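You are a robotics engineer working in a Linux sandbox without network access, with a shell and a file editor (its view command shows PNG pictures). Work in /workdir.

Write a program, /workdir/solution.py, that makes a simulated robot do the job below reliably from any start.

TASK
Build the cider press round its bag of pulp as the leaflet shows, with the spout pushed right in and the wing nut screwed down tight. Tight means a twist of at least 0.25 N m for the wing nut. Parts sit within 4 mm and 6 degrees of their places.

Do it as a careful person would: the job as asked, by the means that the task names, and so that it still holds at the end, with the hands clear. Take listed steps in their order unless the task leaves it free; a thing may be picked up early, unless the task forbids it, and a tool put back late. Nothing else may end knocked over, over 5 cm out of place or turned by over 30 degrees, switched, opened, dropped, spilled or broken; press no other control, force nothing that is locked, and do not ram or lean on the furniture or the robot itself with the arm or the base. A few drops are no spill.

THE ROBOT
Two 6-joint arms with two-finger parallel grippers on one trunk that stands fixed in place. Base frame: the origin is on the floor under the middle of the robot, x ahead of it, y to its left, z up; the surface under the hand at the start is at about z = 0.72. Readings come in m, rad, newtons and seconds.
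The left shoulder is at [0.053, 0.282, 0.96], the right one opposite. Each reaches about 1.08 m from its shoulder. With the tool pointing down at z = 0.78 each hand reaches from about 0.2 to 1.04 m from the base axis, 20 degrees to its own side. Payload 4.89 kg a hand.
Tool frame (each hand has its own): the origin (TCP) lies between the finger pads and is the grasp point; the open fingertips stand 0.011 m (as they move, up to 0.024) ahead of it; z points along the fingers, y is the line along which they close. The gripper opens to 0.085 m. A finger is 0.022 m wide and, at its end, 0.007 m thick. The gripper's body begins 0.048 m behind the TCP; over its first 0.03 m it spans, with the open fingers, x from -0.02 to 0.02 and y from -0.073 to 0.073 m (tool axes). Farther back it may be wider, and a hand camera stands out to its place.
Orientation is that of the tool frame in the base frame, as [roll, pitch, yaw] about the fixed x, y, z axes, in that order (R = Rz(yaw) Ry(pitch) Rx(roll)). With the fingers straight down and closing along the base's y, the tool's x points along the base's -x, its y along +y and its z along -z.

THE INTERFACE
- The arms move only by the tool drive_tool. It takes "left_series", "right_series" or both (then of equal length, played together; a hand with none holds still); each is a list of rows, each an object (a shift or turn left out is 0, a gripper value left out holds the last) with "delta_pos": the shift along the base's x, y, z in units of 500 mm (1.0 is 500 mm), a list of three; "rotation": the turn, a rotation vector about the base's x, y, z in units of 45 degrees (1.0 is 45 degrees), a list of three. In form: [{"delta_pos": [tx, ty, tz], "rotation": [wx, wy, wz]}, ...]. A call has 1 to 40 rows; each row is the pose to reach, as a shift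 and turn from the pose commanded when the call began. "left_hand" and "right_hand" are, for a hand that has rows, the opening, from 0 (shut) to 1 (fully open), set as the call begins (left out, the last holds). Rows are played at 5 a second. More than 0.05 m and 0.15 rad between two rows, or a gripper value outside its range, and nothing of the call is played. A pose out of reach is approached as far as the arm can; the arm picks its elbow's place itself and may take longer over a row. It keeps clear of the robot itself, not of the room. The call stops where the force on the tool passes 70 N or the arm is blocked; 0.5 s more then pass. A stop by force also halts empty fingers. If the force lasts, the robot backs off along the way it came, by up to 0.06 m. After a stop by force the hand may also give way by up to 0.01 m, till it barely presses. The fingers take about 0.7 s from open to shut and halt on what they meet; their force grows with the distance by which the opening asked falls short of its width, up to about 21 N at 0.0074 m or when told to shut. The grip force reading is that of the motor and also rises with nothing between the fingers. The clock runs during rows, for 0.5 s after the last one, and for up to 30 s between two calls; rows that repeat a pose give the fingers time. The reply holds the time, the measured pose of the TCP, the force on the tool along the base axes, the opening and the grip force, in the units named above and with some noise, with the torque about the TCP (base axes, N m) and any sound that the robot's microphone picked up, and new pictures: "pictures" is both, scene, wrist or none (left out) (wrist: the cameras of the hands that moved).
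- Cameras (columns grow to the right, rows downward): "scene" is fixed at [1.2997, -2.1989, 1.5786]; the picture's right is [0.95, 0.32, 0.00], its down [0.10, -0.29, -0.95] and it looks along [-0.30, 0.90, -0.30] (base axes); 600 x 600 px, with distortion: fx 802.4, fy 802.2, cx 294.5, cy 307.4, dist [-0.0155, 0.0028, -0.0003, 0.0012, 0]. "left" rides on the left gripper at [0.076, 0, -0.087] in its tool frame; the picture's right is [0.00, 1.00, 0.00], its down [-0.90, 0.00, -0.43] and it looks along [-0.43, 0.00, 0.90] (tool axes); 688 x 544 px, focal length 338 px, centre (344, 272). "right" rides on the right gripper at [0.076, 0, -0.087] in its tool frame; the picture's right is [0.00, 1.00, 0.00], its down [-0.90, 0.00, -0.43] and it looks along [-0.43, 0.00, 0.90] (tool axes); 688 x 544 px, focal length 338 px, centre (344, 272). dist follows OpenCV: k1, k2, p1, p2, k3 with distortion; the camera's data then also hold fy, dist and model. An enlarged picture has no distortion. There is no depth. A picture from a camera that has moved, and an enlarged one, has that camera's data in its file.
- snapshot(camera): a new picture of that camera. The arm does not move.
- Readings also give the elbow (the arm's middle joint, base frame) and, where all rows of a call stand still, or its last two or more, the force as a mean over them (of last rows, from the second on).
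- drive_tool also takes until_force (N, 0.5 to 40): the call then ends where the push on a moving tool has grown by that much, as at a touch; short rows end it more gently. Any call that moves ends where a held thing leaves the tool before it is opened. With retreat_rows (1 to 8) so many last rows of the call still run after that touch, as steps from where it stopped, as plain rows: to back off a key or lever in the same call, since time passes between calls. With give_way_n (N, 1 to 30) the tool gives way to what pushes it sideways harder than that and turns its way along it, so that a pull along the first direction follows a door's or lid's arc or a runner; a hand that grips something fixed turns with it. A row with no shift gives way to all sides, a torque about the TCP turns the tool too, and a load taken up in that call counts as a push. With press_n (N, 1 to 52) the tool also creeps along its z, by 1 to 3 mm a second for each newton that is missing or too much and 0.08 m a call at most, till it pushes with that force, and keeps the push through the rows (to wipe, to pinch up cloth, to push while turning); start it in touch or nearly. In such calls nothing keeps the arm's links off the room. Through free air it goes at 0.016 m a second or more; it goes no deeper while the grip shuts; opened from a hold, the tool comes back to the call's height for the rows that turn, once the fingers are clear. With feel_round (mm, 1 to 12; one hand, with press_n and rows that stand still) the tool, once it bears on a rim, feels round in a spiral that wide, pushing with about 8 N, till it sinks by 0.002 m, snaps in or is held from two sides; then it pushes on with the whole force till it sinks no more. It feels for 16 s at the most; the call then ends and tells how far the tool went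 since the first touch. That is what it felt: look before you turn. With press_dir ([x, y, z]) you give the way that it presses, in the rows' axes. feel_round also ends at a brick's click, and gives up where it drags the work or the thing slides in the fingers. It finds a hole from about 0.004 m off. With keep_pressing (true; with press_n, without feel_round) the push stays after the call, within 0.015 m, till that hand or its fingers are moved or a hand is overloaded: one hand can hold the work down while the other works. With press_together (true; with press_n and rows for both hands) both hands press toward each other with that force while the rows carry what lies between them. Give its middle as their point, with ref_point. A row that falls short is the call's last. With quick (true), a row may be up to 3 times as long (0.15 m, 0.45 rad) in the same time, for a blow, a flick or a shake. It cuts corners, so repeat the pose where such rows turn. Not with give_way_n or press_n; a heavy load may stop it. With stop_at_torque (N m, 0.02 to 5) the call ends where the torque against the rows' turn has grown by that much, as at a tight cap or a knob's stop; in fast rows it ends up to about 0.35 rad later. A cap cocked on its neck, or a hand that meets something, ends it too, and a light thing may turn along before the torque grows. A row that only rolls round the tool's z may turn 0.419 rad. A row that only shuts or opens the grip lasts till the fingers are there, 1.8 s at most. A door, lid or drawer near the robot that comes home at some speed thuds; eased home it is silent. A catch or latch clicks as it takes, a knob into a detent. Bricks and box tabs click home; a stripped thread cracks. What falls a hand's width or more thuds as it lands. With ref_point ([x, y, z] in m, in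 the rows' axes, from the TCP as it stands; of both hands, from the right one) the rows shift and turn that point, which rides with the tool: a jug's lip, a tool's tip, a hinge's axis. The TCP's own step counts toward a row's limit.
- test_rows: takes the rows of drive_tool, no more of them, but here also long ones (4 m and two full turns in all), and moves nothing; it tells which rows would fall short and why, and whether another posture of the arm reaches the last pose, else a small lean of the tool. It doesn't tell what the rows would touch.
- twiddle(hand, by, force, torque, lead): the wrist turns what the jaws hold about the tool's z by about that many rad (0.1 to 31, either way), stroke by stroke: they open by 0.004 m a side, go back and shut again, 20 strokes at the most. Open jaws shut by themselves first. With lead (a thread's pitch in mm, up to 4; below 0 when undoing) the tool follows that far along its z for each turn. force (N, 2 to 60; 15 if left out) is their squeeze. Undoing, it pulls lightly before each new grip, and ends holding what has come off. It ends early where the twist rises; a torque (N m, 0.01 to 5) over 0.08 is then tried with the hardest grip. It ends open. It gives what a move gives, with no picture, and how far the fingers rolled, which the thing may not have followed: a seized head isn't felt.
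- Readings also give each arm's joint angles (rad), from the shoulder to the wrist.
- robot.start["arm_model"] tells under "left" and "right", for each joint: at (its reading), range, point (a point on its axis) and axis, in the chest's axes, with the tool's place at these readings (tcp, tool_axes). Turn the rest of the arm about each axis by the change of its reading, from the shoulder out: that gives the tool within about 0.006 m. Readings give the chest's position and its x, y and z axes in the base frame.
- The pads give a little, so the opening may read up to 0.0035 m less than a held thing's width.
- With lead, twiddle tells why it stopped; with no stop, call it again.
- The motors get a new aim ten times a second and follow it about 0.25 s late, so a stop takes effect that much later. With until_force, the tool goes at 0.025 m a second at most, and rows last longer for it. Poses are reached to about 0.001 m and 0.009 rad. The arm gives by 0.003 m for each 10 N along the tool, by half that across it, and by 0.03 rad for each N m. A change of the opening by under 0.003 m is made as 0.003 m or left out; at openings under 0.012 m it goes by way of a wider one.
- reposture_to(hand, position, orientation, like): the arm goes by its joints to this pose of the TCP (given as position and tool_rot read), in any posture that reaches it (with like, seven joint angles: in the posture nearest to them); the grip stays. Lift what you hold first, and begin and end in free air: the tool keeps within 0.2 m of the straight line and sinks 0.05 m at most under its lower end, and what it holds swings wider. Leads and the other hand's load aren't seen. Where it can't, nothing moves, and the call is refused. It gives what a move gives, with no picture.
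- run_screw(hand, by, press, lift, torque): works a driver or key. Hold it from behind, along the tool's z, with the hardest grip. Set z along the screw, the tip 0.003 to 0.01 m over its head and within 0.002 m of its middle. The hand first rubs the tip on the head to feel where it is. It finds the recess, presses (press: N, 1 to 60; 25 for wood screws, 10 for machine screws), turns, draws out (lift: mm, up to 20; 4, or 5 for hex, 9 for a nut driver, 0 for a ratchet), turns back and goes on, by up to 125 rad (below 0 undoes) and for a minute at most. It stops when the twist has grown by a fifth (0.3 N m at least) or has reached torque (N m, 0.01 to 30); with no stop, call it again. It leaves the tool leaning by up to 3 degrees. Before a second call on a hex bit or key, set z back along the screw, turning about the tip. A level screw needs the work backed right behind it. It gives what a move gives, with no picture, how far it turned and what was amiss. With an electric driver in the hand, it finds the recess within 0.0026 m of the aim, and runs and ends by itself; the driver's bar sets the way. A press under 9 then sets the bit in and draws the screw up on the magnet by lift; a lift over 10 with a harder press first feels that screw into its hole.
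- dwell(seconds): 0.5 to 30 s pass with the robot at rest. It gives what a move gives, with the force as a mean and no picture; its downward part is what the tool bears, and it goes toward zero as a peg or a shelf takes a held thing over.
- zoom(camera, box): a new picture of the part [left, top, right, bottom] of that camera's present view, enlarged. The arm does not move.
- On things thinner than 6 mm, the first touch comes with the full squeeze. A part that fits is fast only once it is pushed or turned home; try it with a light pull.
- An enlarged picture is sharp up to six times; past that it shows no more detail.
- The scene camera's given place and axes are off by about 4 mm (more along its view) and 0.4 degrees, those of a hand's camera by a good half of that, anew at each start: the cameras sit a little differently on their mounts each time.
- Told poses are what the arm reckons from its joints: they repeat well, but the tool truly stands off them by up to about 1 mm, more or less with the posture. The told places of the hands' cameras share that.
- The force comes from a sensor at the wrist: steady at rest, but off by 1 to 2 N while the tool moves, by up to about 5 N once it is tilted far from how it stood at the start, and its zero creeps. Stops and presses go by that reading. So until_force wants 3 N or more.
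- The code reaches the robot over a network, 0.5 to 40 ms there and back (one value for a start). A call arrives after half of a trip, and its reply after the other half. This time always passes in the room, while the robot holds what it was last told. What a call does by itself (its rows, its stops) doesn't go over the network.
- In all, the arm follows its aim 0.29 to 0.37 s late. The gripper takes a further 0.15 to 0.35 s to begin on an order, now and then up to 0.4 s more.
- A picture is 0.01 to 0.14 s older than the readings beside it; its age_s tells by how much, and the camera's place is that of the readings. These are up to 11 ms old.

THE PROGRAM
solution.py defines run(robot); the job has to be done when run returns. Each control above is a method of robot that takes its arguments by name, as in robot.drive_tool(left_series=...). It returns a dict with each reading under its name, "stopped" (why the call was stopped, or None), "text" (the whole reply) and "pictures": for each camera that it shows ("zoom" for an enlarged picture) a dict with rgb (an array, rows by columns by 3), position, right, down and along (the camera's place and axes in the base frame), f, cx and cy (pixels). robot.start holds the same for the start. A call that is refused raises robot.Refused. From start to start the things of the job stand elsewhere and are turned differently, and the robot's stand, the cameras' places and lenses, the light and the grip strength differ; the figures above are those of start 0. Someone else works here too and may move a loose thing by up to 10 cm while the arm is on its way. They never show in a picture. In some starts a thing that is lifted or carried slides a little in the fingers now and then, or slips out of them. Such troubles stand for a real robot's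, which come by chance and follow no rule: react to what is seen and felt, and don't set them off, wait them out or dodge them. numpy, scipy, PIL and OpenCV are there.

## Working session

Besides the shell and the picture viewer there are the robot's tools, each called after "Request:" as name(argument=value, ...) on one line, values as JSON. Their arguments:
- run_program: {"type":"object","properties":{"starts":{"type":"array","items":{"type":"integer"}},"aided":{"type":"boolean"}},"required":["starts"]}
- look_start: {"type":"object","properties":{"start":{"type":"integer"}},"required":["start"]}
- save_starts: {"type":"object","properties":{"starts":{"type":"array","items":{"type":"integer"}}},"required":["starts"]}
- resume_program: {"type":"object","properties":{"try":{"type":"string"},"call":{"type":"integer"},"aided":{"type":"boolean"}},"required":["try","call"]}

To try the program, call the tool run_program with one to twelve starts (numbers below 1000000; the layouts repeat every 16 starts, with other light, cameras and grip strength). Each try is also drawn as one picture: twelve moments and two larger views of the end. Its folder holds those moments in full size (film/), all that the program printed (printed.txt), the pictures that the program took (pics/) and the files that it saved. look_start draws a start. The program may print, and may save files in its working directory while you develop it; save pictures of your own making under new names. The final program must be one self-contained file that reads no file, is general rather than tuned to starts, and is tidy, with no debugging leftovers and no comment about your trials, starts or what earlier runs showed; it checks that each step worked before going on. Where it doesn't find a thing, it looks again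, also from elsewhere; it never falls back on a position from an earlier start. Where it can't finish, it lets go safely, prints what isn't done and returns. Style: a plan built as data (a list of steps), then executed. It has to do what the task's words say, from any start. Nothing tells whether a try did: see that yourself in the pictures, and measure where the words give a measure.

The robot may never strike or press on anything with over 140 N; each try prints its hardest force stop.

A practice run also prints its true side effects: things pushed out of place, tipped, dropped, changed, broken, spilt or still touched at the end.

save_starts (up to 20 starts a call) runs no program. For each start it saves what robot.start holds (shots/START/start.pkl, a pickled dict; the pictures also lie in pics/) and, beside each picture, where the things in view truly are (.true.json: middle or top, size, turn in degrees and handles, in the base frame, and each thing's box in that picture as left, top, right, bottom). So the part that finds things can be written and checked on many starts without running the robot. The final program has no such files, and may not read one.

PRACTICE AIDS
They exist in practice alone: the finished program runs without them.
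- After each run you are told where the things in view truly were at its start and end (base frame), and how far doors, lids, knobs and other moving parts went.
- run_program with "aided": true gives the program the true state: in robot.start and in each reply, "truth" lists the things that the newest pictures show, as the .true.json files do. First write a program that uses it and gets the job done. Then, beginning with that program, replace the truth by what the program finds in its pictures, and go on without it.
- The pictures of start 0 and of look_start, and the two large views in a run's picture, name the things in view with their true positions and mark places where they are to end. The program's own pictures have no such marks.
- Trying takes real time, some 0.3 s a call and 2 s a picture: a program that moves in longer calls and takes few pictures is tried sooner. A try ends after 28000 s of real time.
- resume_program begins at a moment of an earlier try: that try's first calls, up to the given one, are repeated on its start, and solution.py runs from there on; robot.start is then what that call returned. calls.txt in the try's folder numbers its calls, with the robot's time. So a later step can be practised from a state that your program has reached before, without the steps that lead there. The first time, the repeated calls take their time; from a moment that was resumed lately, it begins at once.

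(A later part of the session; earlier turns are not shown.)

Request:
run_program(starts=[60,61,62,63])

```text
start 60: the program ran to its end; ended at 1106 s after 515 calls; force stops 0; side effects: none; picture: runs/036_start60/film.png
truly, at the start (base frame, m): press pan middle [0.69, -0.114, 0.84], turned 78.0 degrees; oak stave middle [0.63, -0.535, 0.79], turned 179.0 degrees; oak stave middle [0.631, -0.477, 0.79], turned 179.0 degrees; oak stave middle [0.631, -0.419, 0.79], turned 179.0 degrees; oak stave middle [0.632, -0.361, 0.79], turned 179.0 degrees; oak stave middle [0.574, -0.505, 0.79], turned 179.0 degrees; oak stave middle [0.575, -0.447, 0.79], turned 179.0 degrees; oak stave middle [0.576, -0.389, 0.79], turned 179.0 degrees; oak stave middle [0.582, 0.113, 0.79], turned -171.0 degrees; oak stave middle [0.573, 0.171, 0.79], turned -171.0 degrees; oak stave middle [0.563, 0.228, 0.79], turned -171.0 degrees; oak stave middle [0.554, 0.285, 0.79], turned -171.0 degrees; oak stave middle [0.522, 0.133, 0.79], turned -171.0 degrees; oak stave middle [0.513, 0.19, 0.79], turned -171.0 degrees; oak stave middle [0.503, 0.247, 0.79], turned -171.0 degrees; basket hoop middle [0.769, -0.507, 0.741], turned -93.0 degrees
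truly, at the end (base frame, m): press pan middle [0.683, -0.114, 0.84], turned 78.0 degrees; oak stave middle [0.596, -0.112, 0.834], turned -179.0 degrees; oak stave middle [0.654, -0.039, 0.834], turned 103.0 degrees; oak stave middle [0.603, -0.145, 0.834], turned 26.0 degrees; oak stave middle [0.624, -0.17, 0.834], turned 52.0 degrees; oak stave middle [0.654, -0.185, 0.834], turned 78.0 degrees; oak stave middle [0.688, -0.185, 0.834], turned 103.0 degrees; oak stave middle [0.718, -0.17, 0.834], turned 129.0 degrees; oak stave middle [0.745, -0.111, 0.834], turned 0.0 degrees; oak stave middle [0.717, -0.053, 0.834], turned -128.0 degrees; oak stave middle [0.602, -0.08, 0.834], turned -25.0 degrees; oak stave middle [0.624, -0.053, 0.834], turned -51.0 degrees; oak stave middle [0.738, -0.143, 0.834], turned -25.0 degrees; oak stave middle [0.687, -0.039, 0.834], turned -102.0 degrees; oak stave middle [0.738, -0.078, 0.834], turned 26.0 degrees; basket hoop middle [0.671, -0.112, 0.903], turned -103.0 degrees
Setback while trying to stand stave 14 in its pocket: the stave is not in its place.
ALL DONE

start 61: the program ran to its end; ended at 1097 s after 503 calls; force stops 0; side effects: none; picture: runs/036_start61/film.png
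truly, at the start (base frame, m): press pan middle [0.688, -0.184, 0.84], turned 104.0 degrees; oak stave middle [0.624, -0.592, 0.79], turned 180.0 degrees; oak stave middle [0.625, -0.534, 0.79], turned 180.0 degrees; oak stave middle [0.625, -0.476, 0.79], turned 180.0 degrees; oak stave middle [0.625, -0.418, 0.79], turned 180.0 degrees; oak stave middle [0.568, -0.563, 0.79], turned 180.0 degrees; oak stave middle [0.569, -0.505, 0.79], turned 180.0 degrees; oak stave middle [0.569, -0.447, 0.79], turned 180.0 degrees; oak stave middle [0.569, 0.034, 0.79], turned 165.0 degrees; oak stave middle [0.584, 0.09, 0.79], turned 165.0 degrees; oak stave middle [0.599, 0.146, 0.79], turned 165.0 degrees; oak stave middle [0.614, 0.202, 0.79], turned 165.0 degrees; oak stave middle [0.522, 0.076, 0.79], turned 165.0 degrees; oak stave middle [0.537, 0.132, 0.79], turned 165.0 degrees; oak stave middle [0.553, 0.188, 0.79], turned 165.0 degrees; basket hoop middle [0.803, -0.55, 0.741], turned -160.0 degrees
truly, at the end (base frame, m): press pan middle [0.682, -0.186, 0.84], turned 104.0 degrees; oak stave middle [0.686, -0.115, 0.834], turned 78.0 degrees; oak stave middle [0.602, -0.158, 0.834], turned 155.0 degrees; oak stave middle [0.595, -0.19, 0.834], turned -179.0 degrees; oak stave middle [0.604, -0.223, 0.834], turned 27.0 degrees; oak stave middle [0.625, -0.248, 0.834], turned 52.0 degrees; oak stave middle [0.655, -0.262, 0.834], turned 78.0 degrees; oak stave middle [0.688, -0.262, 0.834], turned 104.0 degrees; oak stave middle [0.652, -0.116, 0.834], turned 104.0 degrees; oak stave middle [0.738, -0.22, 0.834], turned -25.0 degrees; oak stave middle [0.737, -0.155, 0.834], turned 27.0 degrees; oak stave middle [0.622, -0.131, 0.834], turned 130.0 degrees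; oak stave middle [0.718, -0.247, 0.834], turned 129.0 degrees; oak stave middle [0.716, -0.13, 0.834], turned 52.0 degrees; oak stave middle [0.745, -0.188, 0.834], turned 1.0 degrees; basket hoop middle [0.67, -0.188, 0.903], turned -75.0 degrees
ALL DONE

start 62: the program ran to its end; ended at 2101 s after 917 calls; force stops 0; side effects: cpress block on the floor; picture: runs/036_start62/film.png
truly, at the start (base frame, m): press pan middle [0.453, -0.09, 0.84], turned -94.0 degrees; oak stave middle [0.597, -0.503, 0.79], turned -164.0 degrees; oak stave middle [0.581, -0.448, 0.79], turned -164.0 degrees; oak stave middle [0.564, -0.392, 0.79], turned -164.0 degrees; oak stave middle [0.548, -0.336, 0.79], turned -164.0 degrees; oak stave middle [0.535, -0.491, 0.79], turned -164.0 degrees; oak stave middle [0.519, -0.436, 0.79], turned -164.0 degrees; oak stave middle [0.502, -0.38, 0.79], turned -164.0 degrees; oak stave middle [0.604, 0.133, 0.79], turned -160.0 degrees; oak stave middle [0.584, 0.188, 0.79], turned -160.0 degrees; oak stave middle [0.564, 0.242, 0.79], turned -160.0 degrees; oak stave middle [0.544, 0.296, 0.79], turned -160.0 degrees; oak stave middle [0.542, 0.141, 0.79], turned -160.0 degrees; oak stave middle [0.522, 0.196, 0.79], turned -160.0 degrees; oak stave middle [0.502, 0.25, 0.79], turned -160.0 degrees; basket hoop middle [0.738, -0.5, 0.741], turned -2.0 degrees
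truly, at the end (base frame, m): press pan middle [0.459, -0.09, 0.84], turned -94.0 degrees; oak stave middle [0.527, -0.142, 0.834], turned 137.0 degrees; oak stave middle [0.499, -0.161, 0.834], turned 112.0 degrees; oak stave middle [0.466, -0.166, 0.834], turned 86.0 degrees; oak stave middle [0.543, -0.113, 0.834], turned 164.0 degrees; oak stave middle [0.434, -0.157, 0.834], turned -120.0 degrees; oak stave middle [0.545, -0.08, 0.834], turned 9.0 degrees; oak stave middle [0.533, -0.049, 0.834], turned -146.0 degrees; oak stave middle [0.397, -0.103, 0.834], turned -171.0 degrees; oak stave middle [0.409, -0.134, 0.834], turned -145.0 degrees; oak stave middle [0.509, -0.026, 0.834], turned -120.0 degrees; oak stave middle [0.477, -0.016, 0.834], turned -94.0 degrees; oak stave middle [0.443, -0.021, 0.834], turned 112.0 degrees; oak stave middle [0.4, -0.07, 0.834], turned 163.0 degrees; basket hoop middle [0.472, -0.091, 0.903], turned -94.0 degrees; pressing board middle [0.471, -0.091, 0.887], turned 61.0 degrees
Setback while trying to slip the block on the spindle: the block slipped from the right hand.
Setback while trying to slip the block on the spindle: the block slipped from the right hand.
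Setback while trying to slip the block on the spindle: the block could not be found.
Setback while trying to slip the block on the spindle: the block could not be found.
Setback while trying to slip the block on the spindle: the block could not be found.
Setback while trying to slip the block on the spindle: the block could not be found.
Setback while trying to slip the block on the spindle: the block could not be found.
Setback while trying to slip the block on the spindle: the block could not be found.
FAILED slip the block on the spindle

start 63: the program ran to its end; ended at 1184 s after 543 calls; force stops 0; side effects: none; picture: runs/036_start63/film.png
truly, at the start (base frame, m): press pan middle [0.684, -0.173, 0.84], turned 2.0 degrees; oak stave middle [0.742, -0.529, 0.79], turned 179.0 degrees; oak stave middle [0.743, -0.471, 0.79], turned 179.0 degrees; oak stave middle [0.744, -0.413, 0.79], turned 179.0 degrees; oak stave middle [0.745, -0.355, 0.79], turned 179.0 degrees; oak stave middle [0.687, -0.499, 0.79], turned 179.0 degrees; oak stave middle [0.688, -0.441, 0.79], turned 179.0 degrees; oak stave middle [0.689, -0.383, 0.79], turned 179.0 degrees; oak stave middle [0.607, 0.055, 0.79], turned -176.0 degrees; oak stave middle [0.603, 0.113, 0.79], turned -176.0 degrees; oak stave middle [0.599, 0.171, 0.79], turned -176.0 degrees; oak stave middle [0.594, 0.228, 0.79], turned -176.0 degrees; oak stave middle [0.549, 0.08, 0.79], turned -176.0 degrees; oak stave middle [0.545, 0.137, 0.79], turned -176.0 degrees; oak stave middle [0.541, 0.195, 0.79], turned -176.0 degrees; basket hoop middle [0.89, -0.596, 0.741], turned 19.0 degrees
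truly, at the end (base frame, m): press pan middle [0.678, -0.167, 0.84], turned -4.0 degrees; oak stave middle [0.667, -0.081, 0.834], turned -81.0 degrees; oak stave middle [0.657, -0.227, 0.834], turned -107.0 degrees; oak stave middle [0.613, -0.118, 0.834], turned 151.0 degrees; oak stave middle [0.69, -0.229, 0.834], turned 99.0 degrees; oak stave middle [0.604, -0.15, 0.834], turned -4.0 degrees; oak stave middle [0.609, -0.183, 0.834], turned 22.0 degrees; oak stave middle [0.628, -0.21, 0.834], turned 47.0 degrees; oak stave middle [0.7, -0.083, 0.834], turned 73.0 degrees; oak stave middle [0.753, -0.16, 0.834], turned 176.0 degrees; oak stave middle [0.748, -0.127, 0.834], turned -158.0 degrees; oak stave middle [0.635, -0.093, 0.834], turned -55.0 degrees; oak stave middle [0.721, -0.217, 0.834], turned 125.0 degrees; oak stave middle [0.744, -0.191, 0.834], turned 150.0 degrees; oak stave middle [0.729, -0.099, 0.834], turned -132.0 degrees; basket hoop middle [0.678, -0.156, 0.903], turned 177.0 degrees
ALL DONE
```

```bash
cd /workdir && ls runs/036_start62 | head -20 && cat runs/036_start62/steps.txt | tail -5 && grep -n "slip the block" runs/036_start62/trace.txt | head -3 | cut -c1-200; wc -l runs/036_start62/trace.txt; cat dev/devtop.py
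```

```text
calls.txt
film
film.png
log.txt
m003_leaflet.jpg
m012_pan.jpg
m038_rack.jpg
m039_rack.jpg
m040_rack.jpg
m041_rack.jpg
m045_rack.jpg
m048_staves.jpg
m051_staves.jpg
m055_hoop.jpg
m056_wing_nut.jpg
m057_block.jpg
m058_washer.jpg
m059_spout.jpg
m063_plate.jpg
m066_close_spout.jpg
19 290 stand stave 13 in its pocket
20 305 stand stave 14 in its pocket
21 320 put the hoop over the staves
22 336 slip the plate on the spindle
23 353 slip the block on the spindle
563 runs/036_start62/trace.txt
import pickle, os, time, traceback
CANDS = []
LOG = open('log.txt', 'a')
CALLS = [0]
def log(*a):
    print(f'[{CALLS[0]}]', *[np.round(x, 4).tolist() if isinstance(x, (np.ndarray, float, np.floating)) else x for x in a], file=LOG, flush=True)
def six(p, o=np.eye(4)):
    return np.round(difference(inv(o) @ p, np.eye(4)) * 1000, 1)
def trace(hand, options):
    r = hand.reading
    extra = [l for l in r['text'].split('\n') if not l.startswith(('left_', 'right_', 'chest', 'time_s', 'left joints', 'right joints', 'stopped in'))]
    print(f'[{CALLS[0]}]', 't', r['time_s'], hand.side, r[hand.side + '_position'], r[hand.side + '_tool_rot'], 'w', hand.width, 'F', hand.force.tolist(), 'M', hand.moment.tolist(), options, r['stopped'], extra, file=open('trace.txt', 'a'))
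def mark(picture, shape, pose, tag):
    im = np.clip(picture.image, 0, 255).astype(np.uint8)
    for u in picture.project(apply(pose, shape.outline[:, :3])):
        if abs(u).max() < 2000: cv2.circle(im, (int(u[0] * 16), int(u[1] * 16)), 14, (255, 0, 255), -1, cv2.LINE_AA, 4)
    pickle.dump(dict(call=picture.call, tag=tag, camera=picture.camera, tint=picture.tint, pose=pose), open('marks.pkl', 'ab'))
    cv2.imwrite(f'm{CALLS[0]:03d}_{tag.replace(" ", "_")}.jpg', im[:, :, ::-1])
def dump(job, kind, place, views, pose):
    if views is None: return
    log('cands', ' '.join('%.2f/%.2f' % c[:2] for c in CANDS)); CANDS.clear()
    pickle.dump(dict(kind=kind.name, at=place, pose=pose, views=[(p.call, p.camera, p.tint) for p in views.pictures], table=job.table,
        things=[(t.kind.name, t.pose) for t in job.things], built=[(t.kind.name, t.pose) for t in job.built]), open(f'views{CALLS[0]}.pkl', 'wb'))
    if place is None:
        ims = []
        for p in views.pictures:
            im = np.clip(p.image, 0, 255).astype(np.uint8)
            for u in p.project(apply(pose, kind.solid.outline[p.facing(kind.solid, pose), :3])):
                if abs(u).max() < 2000: cv2.circle(im, (int(u[0] * 16), int(u[1] * 16)), 30, (255, 0, 255), -1, cv2.LINE_AA, 4)
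            ims.append(cv2.resize(im, (344, 272), interpolation=cv2.INTER_AREA))
        cv2.imwrite(f'm{CALLS[0]:03d}_fallen.jpg', np.vstack([np.hstack((ims + ims)[k:k + 2]) for k in (0, 2)])[:, :, ::-1])
class Counted:
    def __init__(s, robot): s.__dict__['r'] = robot; s.__dict__['start'] = robot.start; s.__dict__['Refused'] = robot.Refused
    def __getattr__(s, n):
        f = getattr(s.r, n)
        def g(**k):
            CALLS[0] += 1
            r = f(**k)
            if r.get('truth'): s.__dict__['truth'] = r['truth']
            return r
        return g
```

```bash
cd /workdir && cat src/40_hand.py src/45_kinds.py
```

```text
# ---------------------------------------------------------------------------------------------
# An arm with its gripper and camera
# ---------------------------------------------------------------------------------------------

FULL_OPENING = 0.085
ROLL_LIMIT = 2.92
MOST_ROWS = 40
JOINTS = [0, 1, 3, 4, 5, 6]


def fingertip(width):
    """How far the fingertips stand ahead of the tool centre point at this opening."""
    return np.sqrt(0.057 ** 2 - (width / 2 - 0.0052) ** 2) - 0.0325


def gripper_balls(width):
    """The gripper as balls (x, y, z, radius) in the tool frame."""
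    tip, side = fingertip(width), width / 2
    finger = [(0.006, side + 0.0045, tip - 0.005, 0.005), (0.005, side + 0.007, tip - 0.015, 0.007),
              (0.004, side + 0.007, tip - 0.028, 0.008), (0.005, side + 0.018, tip - 0.049, 0.014),
              (0.002, 0.040 + side / 2.2, -0.047, 0.013), (0.002, 0.054 + side / 8, -0.068 - side / 3, 0.013)]
    balls = [(x * a, y * b, z, radius) for x, y, z, radius in finger for a in (-1, 1) for b in (-1, 1)]
    return np.array(balls + [(0, 0, -0.068, 0.021), (0, 0, -0.12, 0.04), (0, 0, -0.17, 0.042), (0, 0, -0.23, 0.05),
                             (-0.045, 0, -0.10, 0.025), (0.08, 0, -0.10, 0.021)])


def moved_balls(pose, balls):
    centres = apply(pose, balls[:, :3]).reshape(-1, 3)
    return np.c_[centres, np.resize(balls[:, 3], len(centres))]


class Hand:
    """One arm: what it can reach, how it moves and what its camera sees."""

    def __init__(self, robot, side, fence):
        self.robot, self.side, self.reading = robot, side, robot.start
        model = robot.start['arm_model'][side]
        self.chest = pose_of(np.transpose(robot.start['chest axes']), robot.start['chest position'])
        self.zero, self.limits, self.pivots, self.axes = (np.array(model[key])[JOINTS]
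                                                          for key in ('at', 'range', 'point', 'axis'))
        self.axes /= norm(self.axes, axis=1, keepdims=True)
        self.zero_tool = pose_of(Rotation.from_matrix(np.transpose(model['tool_axes'])).as_matrix(), model['tcp'])
        self.base = apply(self.chest, self.pivots)[0]
        self.home = shift(self.base[0] + 0.32, min(self.base[1] * 1.3, fence - 0.13), NOMINAL_TABLE + 0.48) @ DOWN
        self.parked = self.body(self.home)
        self.aim = self.tool
        self.tint = table_tint(robot.start['pictures'][side]['rgb'])
        self.mount = inv(self.tool) @ Picture(robot.start['pictures'][side], self.tint).told
        self.correction = np.eye(4)
        self.load = self.gripped = None

    @property
    def tool(self):
        rotation = Rotation.from_euler('xyz', self.reading[self.side + '_tool_rot'])
        return pose_of(rotation.as_matrix(), self.reading[self.side + '_position'])

    @property
    def width(self):
        return self.reading[self.side + '_width']

    @property
    def force(self):
        return np.array(self.reading.get(self.side + '_mean force', self.reading[self.side + '_ft_force']))

    @property
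    def moment(self):
        return np.array(self.reading[self.side + '_moment'])

    def holds(self):
        """Whether the fingers stand at the width of the load."""
        return max(0.0015, self.load.kind.width - 0.004) < self.width < self.load.kind.width + 0.004

    def chain(self, angles):
        """The tool's pose, and a point and the axis of each joint, at these joint angles."""
        pose, pivots, axes = self.chest, [], []
        rotations = Rotation.from_rotvec(self.axes * (angles - self.zero)[:, None]).as_matrix()
        for pivot, axis, rotation in zip(self.pivots, self.axes, rotations):
            pivots.append(pose[:3, :3] @ pivot + pose[:3, 3])
            axes.append(pose[:3, :3] @ axis)
            pose = pose @ pose_of(rotation, pivot - rotation @ pivot)
        return pose @ self.zero_tool, np.array(pivots), np.array(axes)

    def bearing(self, pose):
        return np.arctan2(*(pose[:2, 3] - self.base[:2])[::-1])

    def solve(self, target):
        """Joint angles for the tool pose in the arm's present posture, or None."""
        start, angles = self.chest @ self.zero_tool, self.zero.copy()
        swing = self.bearing(target) - self.bearing(start)
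        angles[0] += swing * self.axes[0, 2]
        angles[5] += wrapped(heading(target) - heading(start) - swing) * self.axes[5, 2]
        for _ in range(25):
            tool, pivots, axes = self.chain(angles)
            error = difference(target, tool)
            if norm(error) < 1e-4:
                angles[5] = wrapped(angles[5])
                return angles
            jacobian = np.c_[np.cross(axes, tool[:3, 3] - pivots), axes].T
            step = np.linalg.solve(jacobian.T @ jacobian + 1e-5 * np.eye(6), jacobian.T @ error)
            angles += step * min(1, 0.4 / abs(step).max())
            angles[:5] = np.clip(angles[:5], *self.limits[:5].T)
        return None

    def ease(self, *targets):
        """The least margin, in radians, to a straight elbow or a joint's limit at these tool poses."""
        least = np.inf
        for target in targets:
            angles = self.solve(target)
            if angles is None:
                return -1.0
            least = min(least, angles[2] - 0.25, 2.6 - angles[2], ROLL_LIMIT - abs(angles[5]),
                        abs(np.sin(angles[4])) - 0.25)
        return least

    def roll(self, target):
        """The wrist's angle at that tool pose, anticlockwise as seen from above."""
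        return self.solve(target)[5] * self.axes[5, 2]

    def links(self, target, upper_arm=0.06):
        """The arm as balls, with the tool at target."""
        pivots = self.chain(self.solve(target))[1]
        elbow = pivots[2] + (pivots[4] - pivots[3])
        links = [(pivots[1], elbow, upper_arm), (elbow, pivots[2], 0.06), (pivots[2], pivots[3], 0.05),
                 (pivots[3], pivots[4], 0.055), (pivots[4], pivots[5], 0.055)]
        return np.vstack([np.c_[np.linspace(start, end, 10), np.full(10, radius)] for start, end, radius in links])

    def body(self, target):
        return np.vstack([self.links(target), moved_balls(target, gripper_balls(0.03))])

    def raised(self, pose, height):
        """The pose at that height or above, drawn in towards the shoulder as far as the reach demands."""
        pose = shift(z=max(0.0, height - pose[2, 3])) @ pose
        inward = turn(z=self.bearing(pose))[:3, 0] * -0.015
        nearer = (shift(*(inward * count)) @ pose for count in range(15))
        return next((option for option in nearer if self.ease(option) > 0), pose)

    def way(self, start, end, step=0.04, turn_step=0.13):
        """Poses along the straight way from start to end, turning the way round that the wrist allows."""
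        first, last = self.solve(start), self.solve(end)
        yaw = 0.0 if first is None or last is None else (last - first)[[0, 5]] @ self.axes[[0, 5], 2]
        rest = difference(turn(z=-yaw) @ end, start)[3:]
        offset = end[:3, 3] - start[:3, 3]
        count = int(max(norm(offset) / step, norm(rest + (0, 0, yaw)) / turn_step)) + 1
        return [pose_of((turn(z=yaw * share) @ turn(*(rest * share)) @ start)[:3, :3], start[:3, 3] + offset * share)
                for share in np.arange(1, count + 1) / count]

    def path(self, targets, step=0.04):
        poses = [self.aim]
        for target in targets:
            poses += self.way(poses[-1], target, step)
        return poses

    def play(self, poses, width=None, **options):
        """Drive through the poses; returns why the arm stopped short, or None."""
        if width is not None:
            options[self.side + '_hand'] = min(1.0, width / FULL_OPENING)
        while poses:
            steps = np.array([difference(pose, self.aim) for pose in poses[:MOST_ROWS]])
            count = int(np.argmax(np.append(norm(steps[:, 3:], axis=1) > 2.9, True)))
            rows = [{'delta_pos': (step[:3] / 0.5).tolist(), 'rotation': (step[3:] / (np.pi / 4)).tolist()}
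                    for step in steps[:count]]
            self.reading = self.robot.drive_tool(**{self.side + '_series': rows}, **options)
            trace(self, options)  #DEV
            stopped = self.reading['stopped']
            if stopped:
                self.aim = self.reached([self.aim] + poses[:count]) if "row's line" in stopped else self.tool
                if self.load is not None and 'left the tool' in stopped:
                    self.rest()
                    raise Setback(f'the {self.load.kind.name} slipped from the {self.side} hand')
                return stopped
            self.aim, poses = poses[count - 1], poses[count:]
        return None

    def reached(self, poses):
        """The place on the line through the poses that is nearest to the tool."""
        line = [displaced(start, share * difference(end, start))
                for start, end in zip(poses, poses[1:]) for share in np.linspace(0, 1, 11)]
        return min(line, key=lambda pose: norm(pose[:3, 3] - self.tool[:3, 3]))

    def move(self, *targets, width=None, step=0.04):
        """Move through free air along straight lines."""
        poses = self.path(targets, step)
        stopped = self.play(poses[1:] + poses[-1:], width)
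        if stopped or norm(self.tool[:3, 3] - targets[-1][:3, 3]) > 0.01:
            self.aim = self.tool
            raise Setback(f'the {self.side} hand did not get where it was sent ({stopped})')
        if norm(poses[-1][:3, 3] - poses[-2][:3, 3]) > 0.004:
            self.aim = self.tool

    def touch(self, target, force, step=0.002, **options):
        """Creep towards target; returns whether a push of that force ended the move."""
        step = max(step, norm(target[:3, 3] - self.aim[:3, 3]) / (MOST_ROWS - 1))
        stopped = self.play(self.way(self.aim, target, step, 0.02), until_force=force, **options)
        if stopped and 'blocked' in stopped:
            raise Setback(f'the {self.side} arm was blocked')
        return stopped is not None

    def rest(self, width=None):
        """Stand still, setting the opening if one is given."""
        self.play([self.aim] * (3 if width is None else 1), width)

    def look(self, points=None):
        """A picture from this hand, enlarged to the points if any are given."""
        if points is None:
            data = self.robot.snapshot(camera=self.side)['pictures'][self.side]
        else:
            whole = self.robot.start['pictures'][self.side]
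            size = np.array(whole['rgb'].shape[1::-1])
            local = apply(inv(self.tool @ self.mount @ self.correction), points)
            pixels = (whole['cx'], whole['cy']) + whole['f'] * local[:, :2] / np.maximum(local[:, 2:], 0.02)
            half = size * np.clip(((np.ptp(pixels, axis=0) + 24) / size).max(), 1 / 5, 1) / 2
            middle = np.clip((pixels.min(0) + pixels.max(0)) / 2, half, size - half)
            box = np.round([middle - half, middle + half]).astype(int).ravel().tolist()
            data = self.robot.zoom(camera=self.side, box=box)['pictures']['zoom']
        return Picture(data, self.tint, self.correction)


# ---------------------------------------------------------------------------------------------
# How each kind of thing is seen and held
# ---------------------------------------------------------------------------------------------

PAD = 0.008
ANY_TURN = np.arange(24) * np.pi / 12
TILTS = (0.0, 0.25, -0.25, 0.5, -0.5)


@dataclass(eq=False)
class Kind:
    name: str
    shape: Shape                # all that is fitted
    outer: Shape                # what a search looks for
    marks: Optional[Shape]      # what shows the turn of a round thing
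    columns: np.ndarray         # its bulk as upright cylinders: x, y, top, radius
    turns: Sequence             # the turns that leave it the same
    width: float = 0.0          # between the fingers on it
    opening: float = 0.0        # between the fingers on their way to it
    grips: Sequence = ()        # tool poses in its frame, the best first
    held: Optional[Shape] = None    # what shows of it in the fingers, if not its shape
    sag: float = 0.003          # how far it may tip against the fingers
    solid: Optional[Shape] = None   # what shows of it when it lies anyhow
    reversible: bool = False    # whether it is the same upside down

    @property
    def radius(self):
        return (norm(self.columns[:, :2], axis=1) + self.columns[:, 3]).max()

    @property
    def height(self):
        return self.shape.outline[:, 2].max()

    @property
    def middle(self):
        return np.array([0, 0, self.height / 2])

    @property
    def size(self):
        return norm(self.solid.outline[:, :3] - self.middle, axis=1).max()


def grip_at(x, height, width, yaw=0.0, tilt=0.0):
    """The tool's pose in a part's frame, with the lowest corner of the fingertips at that height."""
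    pad_height = height + PAD * np.cos(tilt) + 0.011 * abs(np.sin(tilt))
    return shift(x, 0, pad_height) @ turn(z=yaw) @ turn(y=tilt) @ DOWN @ shift(z=PAD - fingertip(width))


def ring_kind(name, shape, columns, width, tips, tilts=TILTS, **more):
    return Kind(name, shape, shape, None, np.array(columns), ANY_TURN, width, width + 0.016,
                [grip_at(0, tips, width, tilt=tilt) for tilt in tilts], **more)


THE_PAN = Kind('pan', PAN, RIM, SOCKET,
               np.array([(0, 0, RIM_HEIGHT, RIM_RADIUS), (0, 0, BAG_HEIGHT, 0.066), (0, 0, SPINDLE_HEIGHT, 0.008),
                         *grid([0.121, 0.134], [-0.0105, 0.0, 0.0105], [RIM_HEIGHT], [0.007])]), [0.0],
               SOCKET_WIDTH, 0.052, [grip_at(0.131, RIM_HEIGHT - 0.014, SOCKET_WIDTH, yaw) for yaw in (0, np.pi)])
THE_LEAFLET = Kind('leaflet', LEAFLET, LEAFLET, None,
                   np.vstack([grid([-0.613 * top], span(0.2, 0.025), [top + 0.015], [0.02])
                              for top in np.arange(0.02, 0.26, 0.028)]), [0.0])
A_RACK = Kind('rack', RACK, RACK, None, grid([-0.027, 0.027], span(0.093, 0.031), [RACK_HEIGHT], [0.024]),
              [0.0, np.pi])
A_STAVE = Kind('stave', STAVE_TOP, STAVE_TOP, None, grid([0], [-0.0085, 0, 0.0085], [STAVE_LENGTH], [0.0055]),
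               [0.0, np.pi], STAVE_THICKNESS, 0.030,
               [grip_at(0, STAVE_LENGTH - 0.018, STAVE_THICKNESS, np.pi / 2)], HELD_STAVE,
               solid=SOLID_STAVE, reversible=True)
THE_SPOUT = Kind('spout', SPOUT, SPOUT, None, grid([-0.021, 0, 0.021], [0], [SPOUT_HEIGHT], [0.013]),
                 [0.0], SPOUT_WIDTH, 0.038,
                 [grip_at(-0.0095, 0.0025, SPOUT_WIDTH, yaw, tilt) for tilt in TILTS[:3] for yaw in (0, np.pi)],
                 solid=SOLID_SPOUT)
THE_HOOP = Kind('hoop', HOOP, BAND, TABS,
                np.vstack([np.c_[dots(0.079, HOOP_HEIGHT, 40), np.full(40, 0.008)],
                           grid([-TAB_RADIUS, TAB_RADIUS], [-0.01, 0, 0.01], [TAB_TOP], [0.004])]),
                [0.0, np.pi], 0.004, 0.024,
                [grip_at(TAB_RADIUS, HOOP_HEIGHT + 0.002, 0.004, yaw) for yaw in (np.pi / 2, -np.pi / 2)],
                sag=0.05, solid=SOLID_HOOP)
THE_PLATE = ring_kind('plate', PLATE, [(0, 0, 0.014, 0.0667), (0, 0, PLATE_HEIGHT, 0.023)], 0.046, 0.017,
                      (0.55, -0.55), solid=SOLID_PLATE)
THE_BLOCK = ring_kind('block', BLOCK, [(0, 0, BLOCK_HEIGHT, 0.027)], 0.054, 0.007, solid=SOLID_BLOCK, reversible=True)
THE_WASHER = ring_kind('washer', WASHER, [(0, 0, WASHER_HEIGHT, 0.021)], 0.042, 0.003,
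                       solid=SOLID_WASHER, reversible=True)
THE_NUT = Kind('wing nut', NUT, HUB, WINGS,
               np.array([(0, 0, NUT_HEIGHT, 0.018), *grid(span(0.04, 0.01), [0], [0.036], [0.006])]),
               [0.0, np.pi], 0.036, 0.05,
               [grip_at(0, 0.005, 0.036, yaw, tilt) for tilt in TILTS for yaw in (0.0, 0.35, -0.35, 0.7, -0.7)],
               solid=SOLID_NUT)
LOOSE_PARTS = (THE_HOOP, THE_PLATE, THE_NUT, THE_BLOCK, THE_WASHER, THE_SPOUT)


class Thing:
    """A thing on the table, in a hand (its pose in the tool's frame) or built in (in the pan's frame)."""

    def __init__(self, kind, pose):
        self.kind, self.pose, self.tries = kind, pose, []

    def outline(self, frame=np.eye(4)):
        return apply(frame @ self.pose, self.kind.shape.outline[:, :3])

    def underside(self, frames):
        """The middles and the radius of level discs that cover it from below, in each of the frames."""
        if self.kind.shape.solid:
            return apply(frames @ self.pose, self.kind.columns[:, :3]).reshape(-1, 3), 0.002
        return (frames @ self.pose)[:, :3, 3], self.kind.radius


def shows_socket(picture, pan):
    return picture.support(SOCKET, pan, 0.0015) > 0.5


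def settled(picture, kind, guess, doubt, find_turn=False):
    """The pose of an upright thing that is within doubt of the guess."""
    pose = guess
    for half in (doubt, 0.009) if doubt > 0.009 else (doubt,):
        step = max(half / 6, 0.001)
        if kind.marks is None and len(kind.turns) <= 2:
            pose = picture.best(kind.shape, nearby(pose, half, step, 0.12, 0.03), step)
        else:
            pose = picture.best(kind.outer, nearby(pose, half, step), step)
    if find_turn and kind.marks is not None:
        turned = picture.best(kind.marks, turned_copies(picture.fit(kind.outer, pose), 0.02), 0.0015)
        turned = picture.fit(kind.shape, turned, reaches=(0.002, 0.0012, 0.0008))
        return turned if kind.marks is not SOCKET or shows_socket(picture, turned) else picture.fit(kind.outer, pose)
    if find_turn and len(kind.turns) == 1:
        ends = [picture.fit(kind.shape, pose @ turn(z=angle)) for angle in (0, np.pi)]
        pose = picture.best(kind.shape, np.array(ends), 0.0005)
    return picture.fit(kind.shape, pose, reaches=(0.002, 0.0012, 0.0008))


def slid_stave(picture, pads, pose):
    """The pose of a held stave, from the edges that cross a line along its middle in the picture."""
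    eye = (inv(pads) @ picture.camera)[:3, 3] * (1, 0, 1)
    rays = np.arange(0.0, 1.0, 0.002)
    middle = eye + 0.2 * np.c_[-np.sin(rays), 0 * rays, np.cos(rays)]
    pixels = picture.project(apply(pads, middle[:, None] + grid([0], span(0.003, 0.0005), [0])))
    profile = np.sqrt(picture.sampled(pixels).mean(1))
    change = np.roll(profile, -2, 0) - np.roll(profile, 2, 0)
    edge = norm(change - median_filter(change, (15, 1)), axis=1) * picture.shows(pixels[:, 0], 10)
    slides = grid(span(0.008, 0.0004), [0], span(0.012, 0.0008), [0], span(0.3, 0.005), [0])
    corners = apply(twist(slides), apply(inv(pads) @ pose, STAVE_CORNERS)) - eye
    angles = np.arctan2(-corners[..., 0], corners[..., 2])
    # The narrow side, between the first two corners, has no edge across it.
    crossed = np.interp(angles[:, :2] + (0.01, -0.01), rays, np.cumsum(np.maximum(edge - 1, 0)))
    merit = (np.interp(angles, rays, edge / (edge + 1)) @ (1.5, 1, 1, 1) - np.minimum(np.diff(crossed)[:, 0], 1)
             - 0.12 * np.log1p(norm(slides / (0.001, 1, 0.001, 1, 0.008, 1), axis=1) ** 2))
    return pads @ twist(slides[merit.argmax()]) @ inv(pads) @ pose


def in_fingers(picture, kind, tool, gripped):
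    """The pose of a held thing, which may have slid or tipped since it was gripped."""
    shape, pads = kind.held or kind.shape, tool @ shift(z=fingertip(kind.width) - PAD)
    freedom = np.array([0.001, 0.0005, 0.001, kind.sag, 0.02, 0.01])
    reaches = (0.004, 0.002, 0.001) if kind is THE_HOOP else (0.0015, 0.001, 0.0005)
    if kind is A_STAVE:
        pose = slid_stave(picture, pads, tool @ gripped)
        pose = picture.fit(shape, pose, freedom * (0.01, 1, 0.01, 1, 0.01, 0.1), reaches[1:], pads, 0.0005)
        log('fingers', kind.name, picture.support(shape, pose, 0.0006), 0.0, *[six(inv(pads) @ pose @ inv(tool @ gripped) @ pads)] * 2)  #DEV
        return pose
    slid = kept = picture.fit(shape, tool @ gripped, freedom, reaches, pads, 0.0005)
    for reach, step, tip, tip_step in ((0.015, 0.0015, 0.6, 0.04), (0.0025, 0.0005, 0.04, 0.01)):
        slides = twist(grid(span(reach, step), [0], span(reach, step), [0], span(tip, tip_step), [0]))
        slid = picture.best(shape, pads @ slides @ inv(pads) @ slid, step)
    slid = picture.fit(shape, slid, freedom * (3, 1, 3, 1, 3, 1), reaches, pads, 0.0003)
    fits = picture.support(shape, kept, 0.0003), picture.support(shape, slid, 0.0003)
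    log('fingers', kind.name, *fits, *[six(inv(pads) @ pose @ inv(tool @ gripped) @ pads) for pose in (kept, slid)])  #DEV
    return slid if fits[1] > 1.15 * fits[0] else kept


def likeness(picture, kind, pose):
    """From 0 to 1, how well the picture bears out a loose thing at that pose."""
    if kind is THE_PAN:
        return picture.support(RIM, pose, 0.002) * shows_socket(picture, pose)
    return picture.support(kind.outer, pose, 0.0006) * picture.colour_match(kind.outer, pose, True)
```

View /workdir/runs/036_start62/film.png

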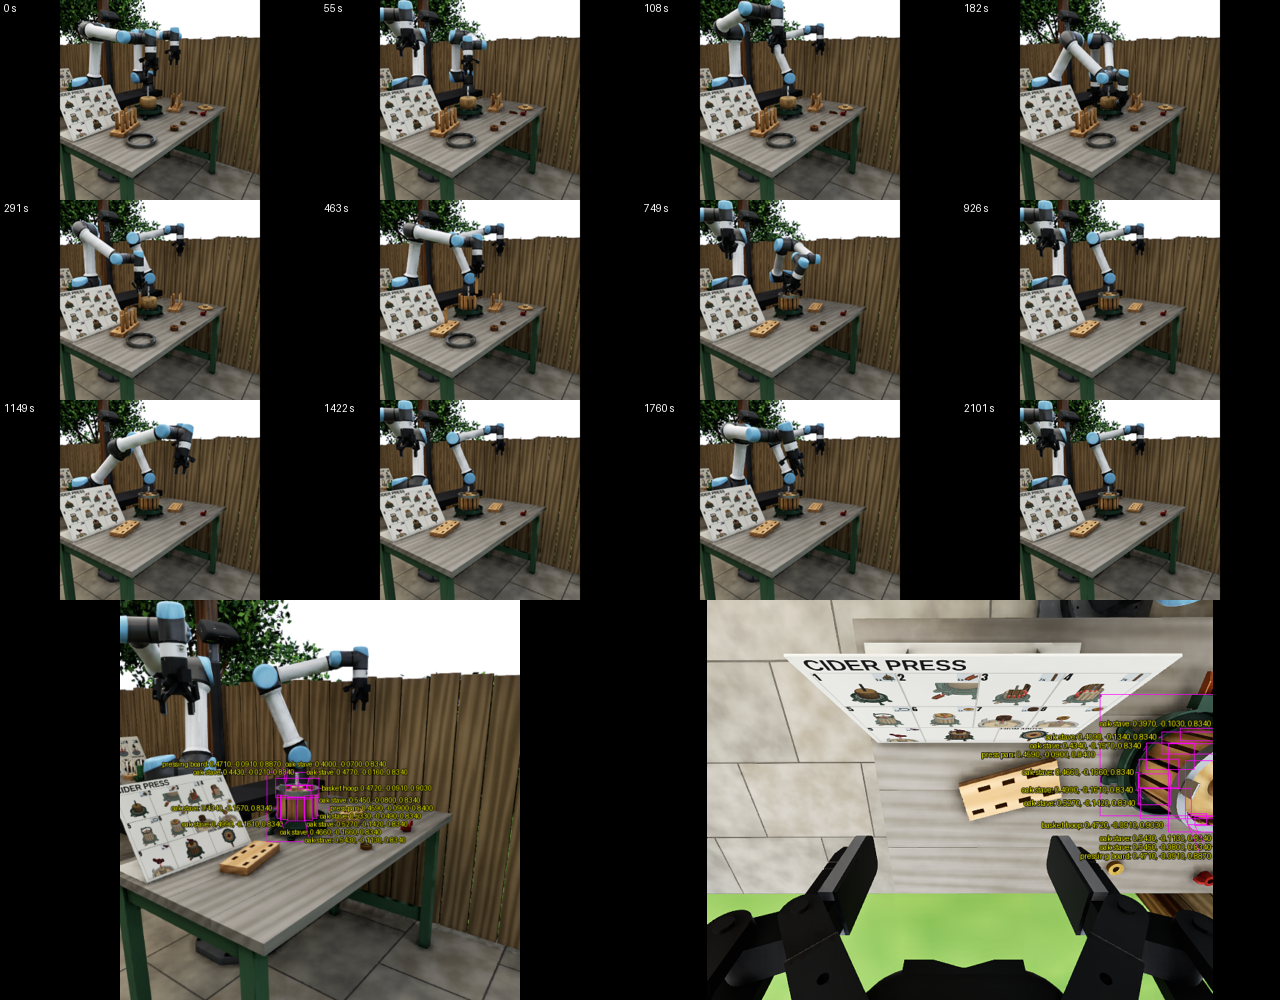

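```bash
cd /workdir/runs/036_start62 && awk -F'[][]' '$2>=350 && $2<=395' log.txt | cut -c1-220 | head -50; echo; awk -F'[][]' '$2>=353 && $2<=385' trace.txt | cut -c1-420 | head -30
```

```text
[350] lower plate [0.3, 0.2, -0.8, 0.0, -0.7, 0.9] [0.5, -0.8, 2.0]
[353] confirm plate 0.7632 [0.4, 0.4, -0.9, 0.0, -0.0, 0.1]
[353] == slip the block on the spindle 383
[353] choice block 1.1143 right [0.0, 0.0, 27.2, 0.0, 0.0, 0.0] [800.0, -236.0, 719.8, 0.0, -0.0, -518.7]
[356] close block 0.925 [-0.7, -0.4, 0.0, 0.0, -0.0, 0.7]
[362] SETBACK the block slipped from the right hand 
[366] view pan right 0.9796 [0.4, 2.0, 0.0, -0.0, -0.0, -2.9]
[367] confirm block 0.0 [-6.0, -6.0, 0.0, 0.0, 0.0, -0.0]
[370] spot block right 0.4547 0.1948 0.9167 0.1875 [789.0, -249.3, 719.8, 0.0, -0.0, -0.2]
[371] spot block right 0.3039 0.0492 0.6562 0.0625 [947.7, 87.0, 719.8, 0.0, -0.0, 44.7]
[375] spot block left 0.3693 0.1094 0.875 0.0875 [799.9, -260.4, 719.8, -0.0, -0.0, 44.7]
[376] spot block left 0.3261 0.0333 0.6667 0.05 [937.6, 399.2, 719.8, 0.0, -0.0, 112.3]
[380] spot block right 0.4946 0.0547 0.7292 0.0625 [784.1, -248.5, 719.8, -0.0, 0.0, 146.6]
[383] spot block right 0.3362 0.0344 0.4583 0.0625 [791.6, -232.0, 719.8, -0.0, 0.0, -0.1]
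[387] spot block left 0.3515 0.0115 0.2292 0.05 [767.7, -233.2, 719.8, 0.0, 0.0, 1.8]
[388] spot block left 0.3136 0.0188 0.375 0.05 [807.1, -255.6, 719.8, -0.0, -0.0, -122.3]
[392] spot block right 0.5449 0.2531 0.75 0.2625 [791.3, -252.5, 719.8, 0.0, -0.0, -8.5]
[393] spot block right 0.3582 0.0469 0.75 0.0625 [1020.0, -32.3, 719.8, -0.0, -0.0, 0.1]

[354] t 755.6 left [0.3803, 0.5457, 1.2004] [-3.14, 0.0, 3.138] w 0.058 F [0.04, 0.02, 0.74] M [0.07, 0.02, -0.03] {} None []
[355] t 761.4 right [0.7999, -0.235, 0.8165] [-3.142, 0.004, 2.625] w 0.07 F [0.2, 0.1, 0.1] M [0.02, 0.03, -0.04] {'right_hand': 0.823529411764706} None []
[357] t 762.6 right [0.7989, -0.2367, 0.7872] [-3.133, 0.0, 2.616] w 0.07 F [0.5, 0.2, -0.3] M [0.01, 0.09, -0.04] {} None []
[358] t 765.5 right [0.7996, -0.2364, 0.747] [3.134, 0.0, 2.625] w 0.07 F [1.2, 0.2, 0.4] M [-0.01, 0.18, 0.0] {'until_force': 6} None []
[359] t 767.7 right [0.7995, -0.2364, 0.7471] [3.133, 0.002, 2.625] w 0.0528 F [0.96, 0.28, 0.46] M [-0.01, 0.13, 0.0] {'right_hand': 0.0} None []
[360] t 769.6 right [0.7994, -0.2361, 0.7773] [3.133, 0.002, 2.625] w 0.0528 F [0.2, 0.5, -1.0] M [-0.05, 0.04, -0.03] {} None []
[361] t 771.4 right [0.7995, -0.236, 0.9502] [3.138, -0.005, 2.625] w 0.0 F [1.0, 0.3, -0.3] M [-0.03, 0.16, -0.03] {} stopped in row 5 (right hand): the held thing left the tool; the commanded pose is now the measured one ['heard: thud']
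[362] t 772.7 right [0.7996, -0.236, 0.9501] [3.138, -0.005, 2.625] w 0.0 F [0.83, 0.21, -0.21] M [-0.01, 0.14, -0.03] {} None []
[363] t 773.8 left [0.3803, 0.5459, 1.2004] [-3.14, 0.0, 3.138] w 0.058 F [0.49, -0.45, 0.53] M [0.05, 0.09, -0.01] {} None []
[364] t 775.2 right [0.7994, -0.2361, 0.9902] [3.138, -0.005, 2.625] w 0.0 F [0.4, -0.3, -1.2] M [0.08, 0.07, -0.06] {} None []
[365] t 778.8 right [0.4598, -0.0992, 1.0403] [-3.141, 0.098, -2.464] w 0.0853 F [0.18, 0.36, -0.3] M [0.01, 0.19, -0.01] {'right_hand': 1.0} None []
[368] t 782.3 right [0.5808, -0.3297, 1.2197] [-3.141, -0.002, 3.14] w 0.0853 F [0.02, -0.04, 0.12] M [-0.03, -0.03, -0.03] {'right_hand': 1.0} None []
[372] t 786.0 right [0.3804, -0.5455, 1.2003] [-3.141, 0.0, 3.14] w 0.0853 F [0.38, -0.04, -0.29] M [-0.06, 0.15, -0.01] {} None []
[373] t 789.9 left [0.58, 0.1993, 1.22] [-3.14, 0.0, 3.138] w 0.0853 F [0.29, -0.63, 1.05] M [-0.01, 0.03, -0.02] {'left_hand': 1.0} None []
[377] t 794.2 left [0.3798, 0.5459, 1.2001] [-3.14, 0.0, 3.138] w 0.0853 F [-0.02, 0.16, 0.57] M [0.04, 0.11, -0.02] {} None []
[378] t 797.2 right [0.4198, -0.2494, 1.2196] [-3.141, 0.0, 3.14] w 0.0853 F [0.83, 0.77, -0.34] M [0.07, 0.13, -0.04] {'right_hand': 1.0} None []
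[381] t 800.7 right [0.6599, -0.1002, 1.2191] [-3.141, -0.002, 3.14] w 0.0853 F [0.9, 0.7, 0.13] M [-0.06, 0.1, -0.03] {'right_hand': 1.0} None []
[384] t 805.5 right [0.38, -0.5462, 1.2002] [-3.141, 0.0, 3.14] w 0.0853 F [0.66, 0.23, -0.2] M [-0.14, 0.18, -0.03] {} None []
[385] t 808.8 left [0.4195, 0.1501, 1.2199] [-3.14, 0.0, 3.138] w 0.0853 F [0.22, -0.69, 1.04] M [-0.06, 0.05, -0.02] {'left_hand': 1.0} None []
```

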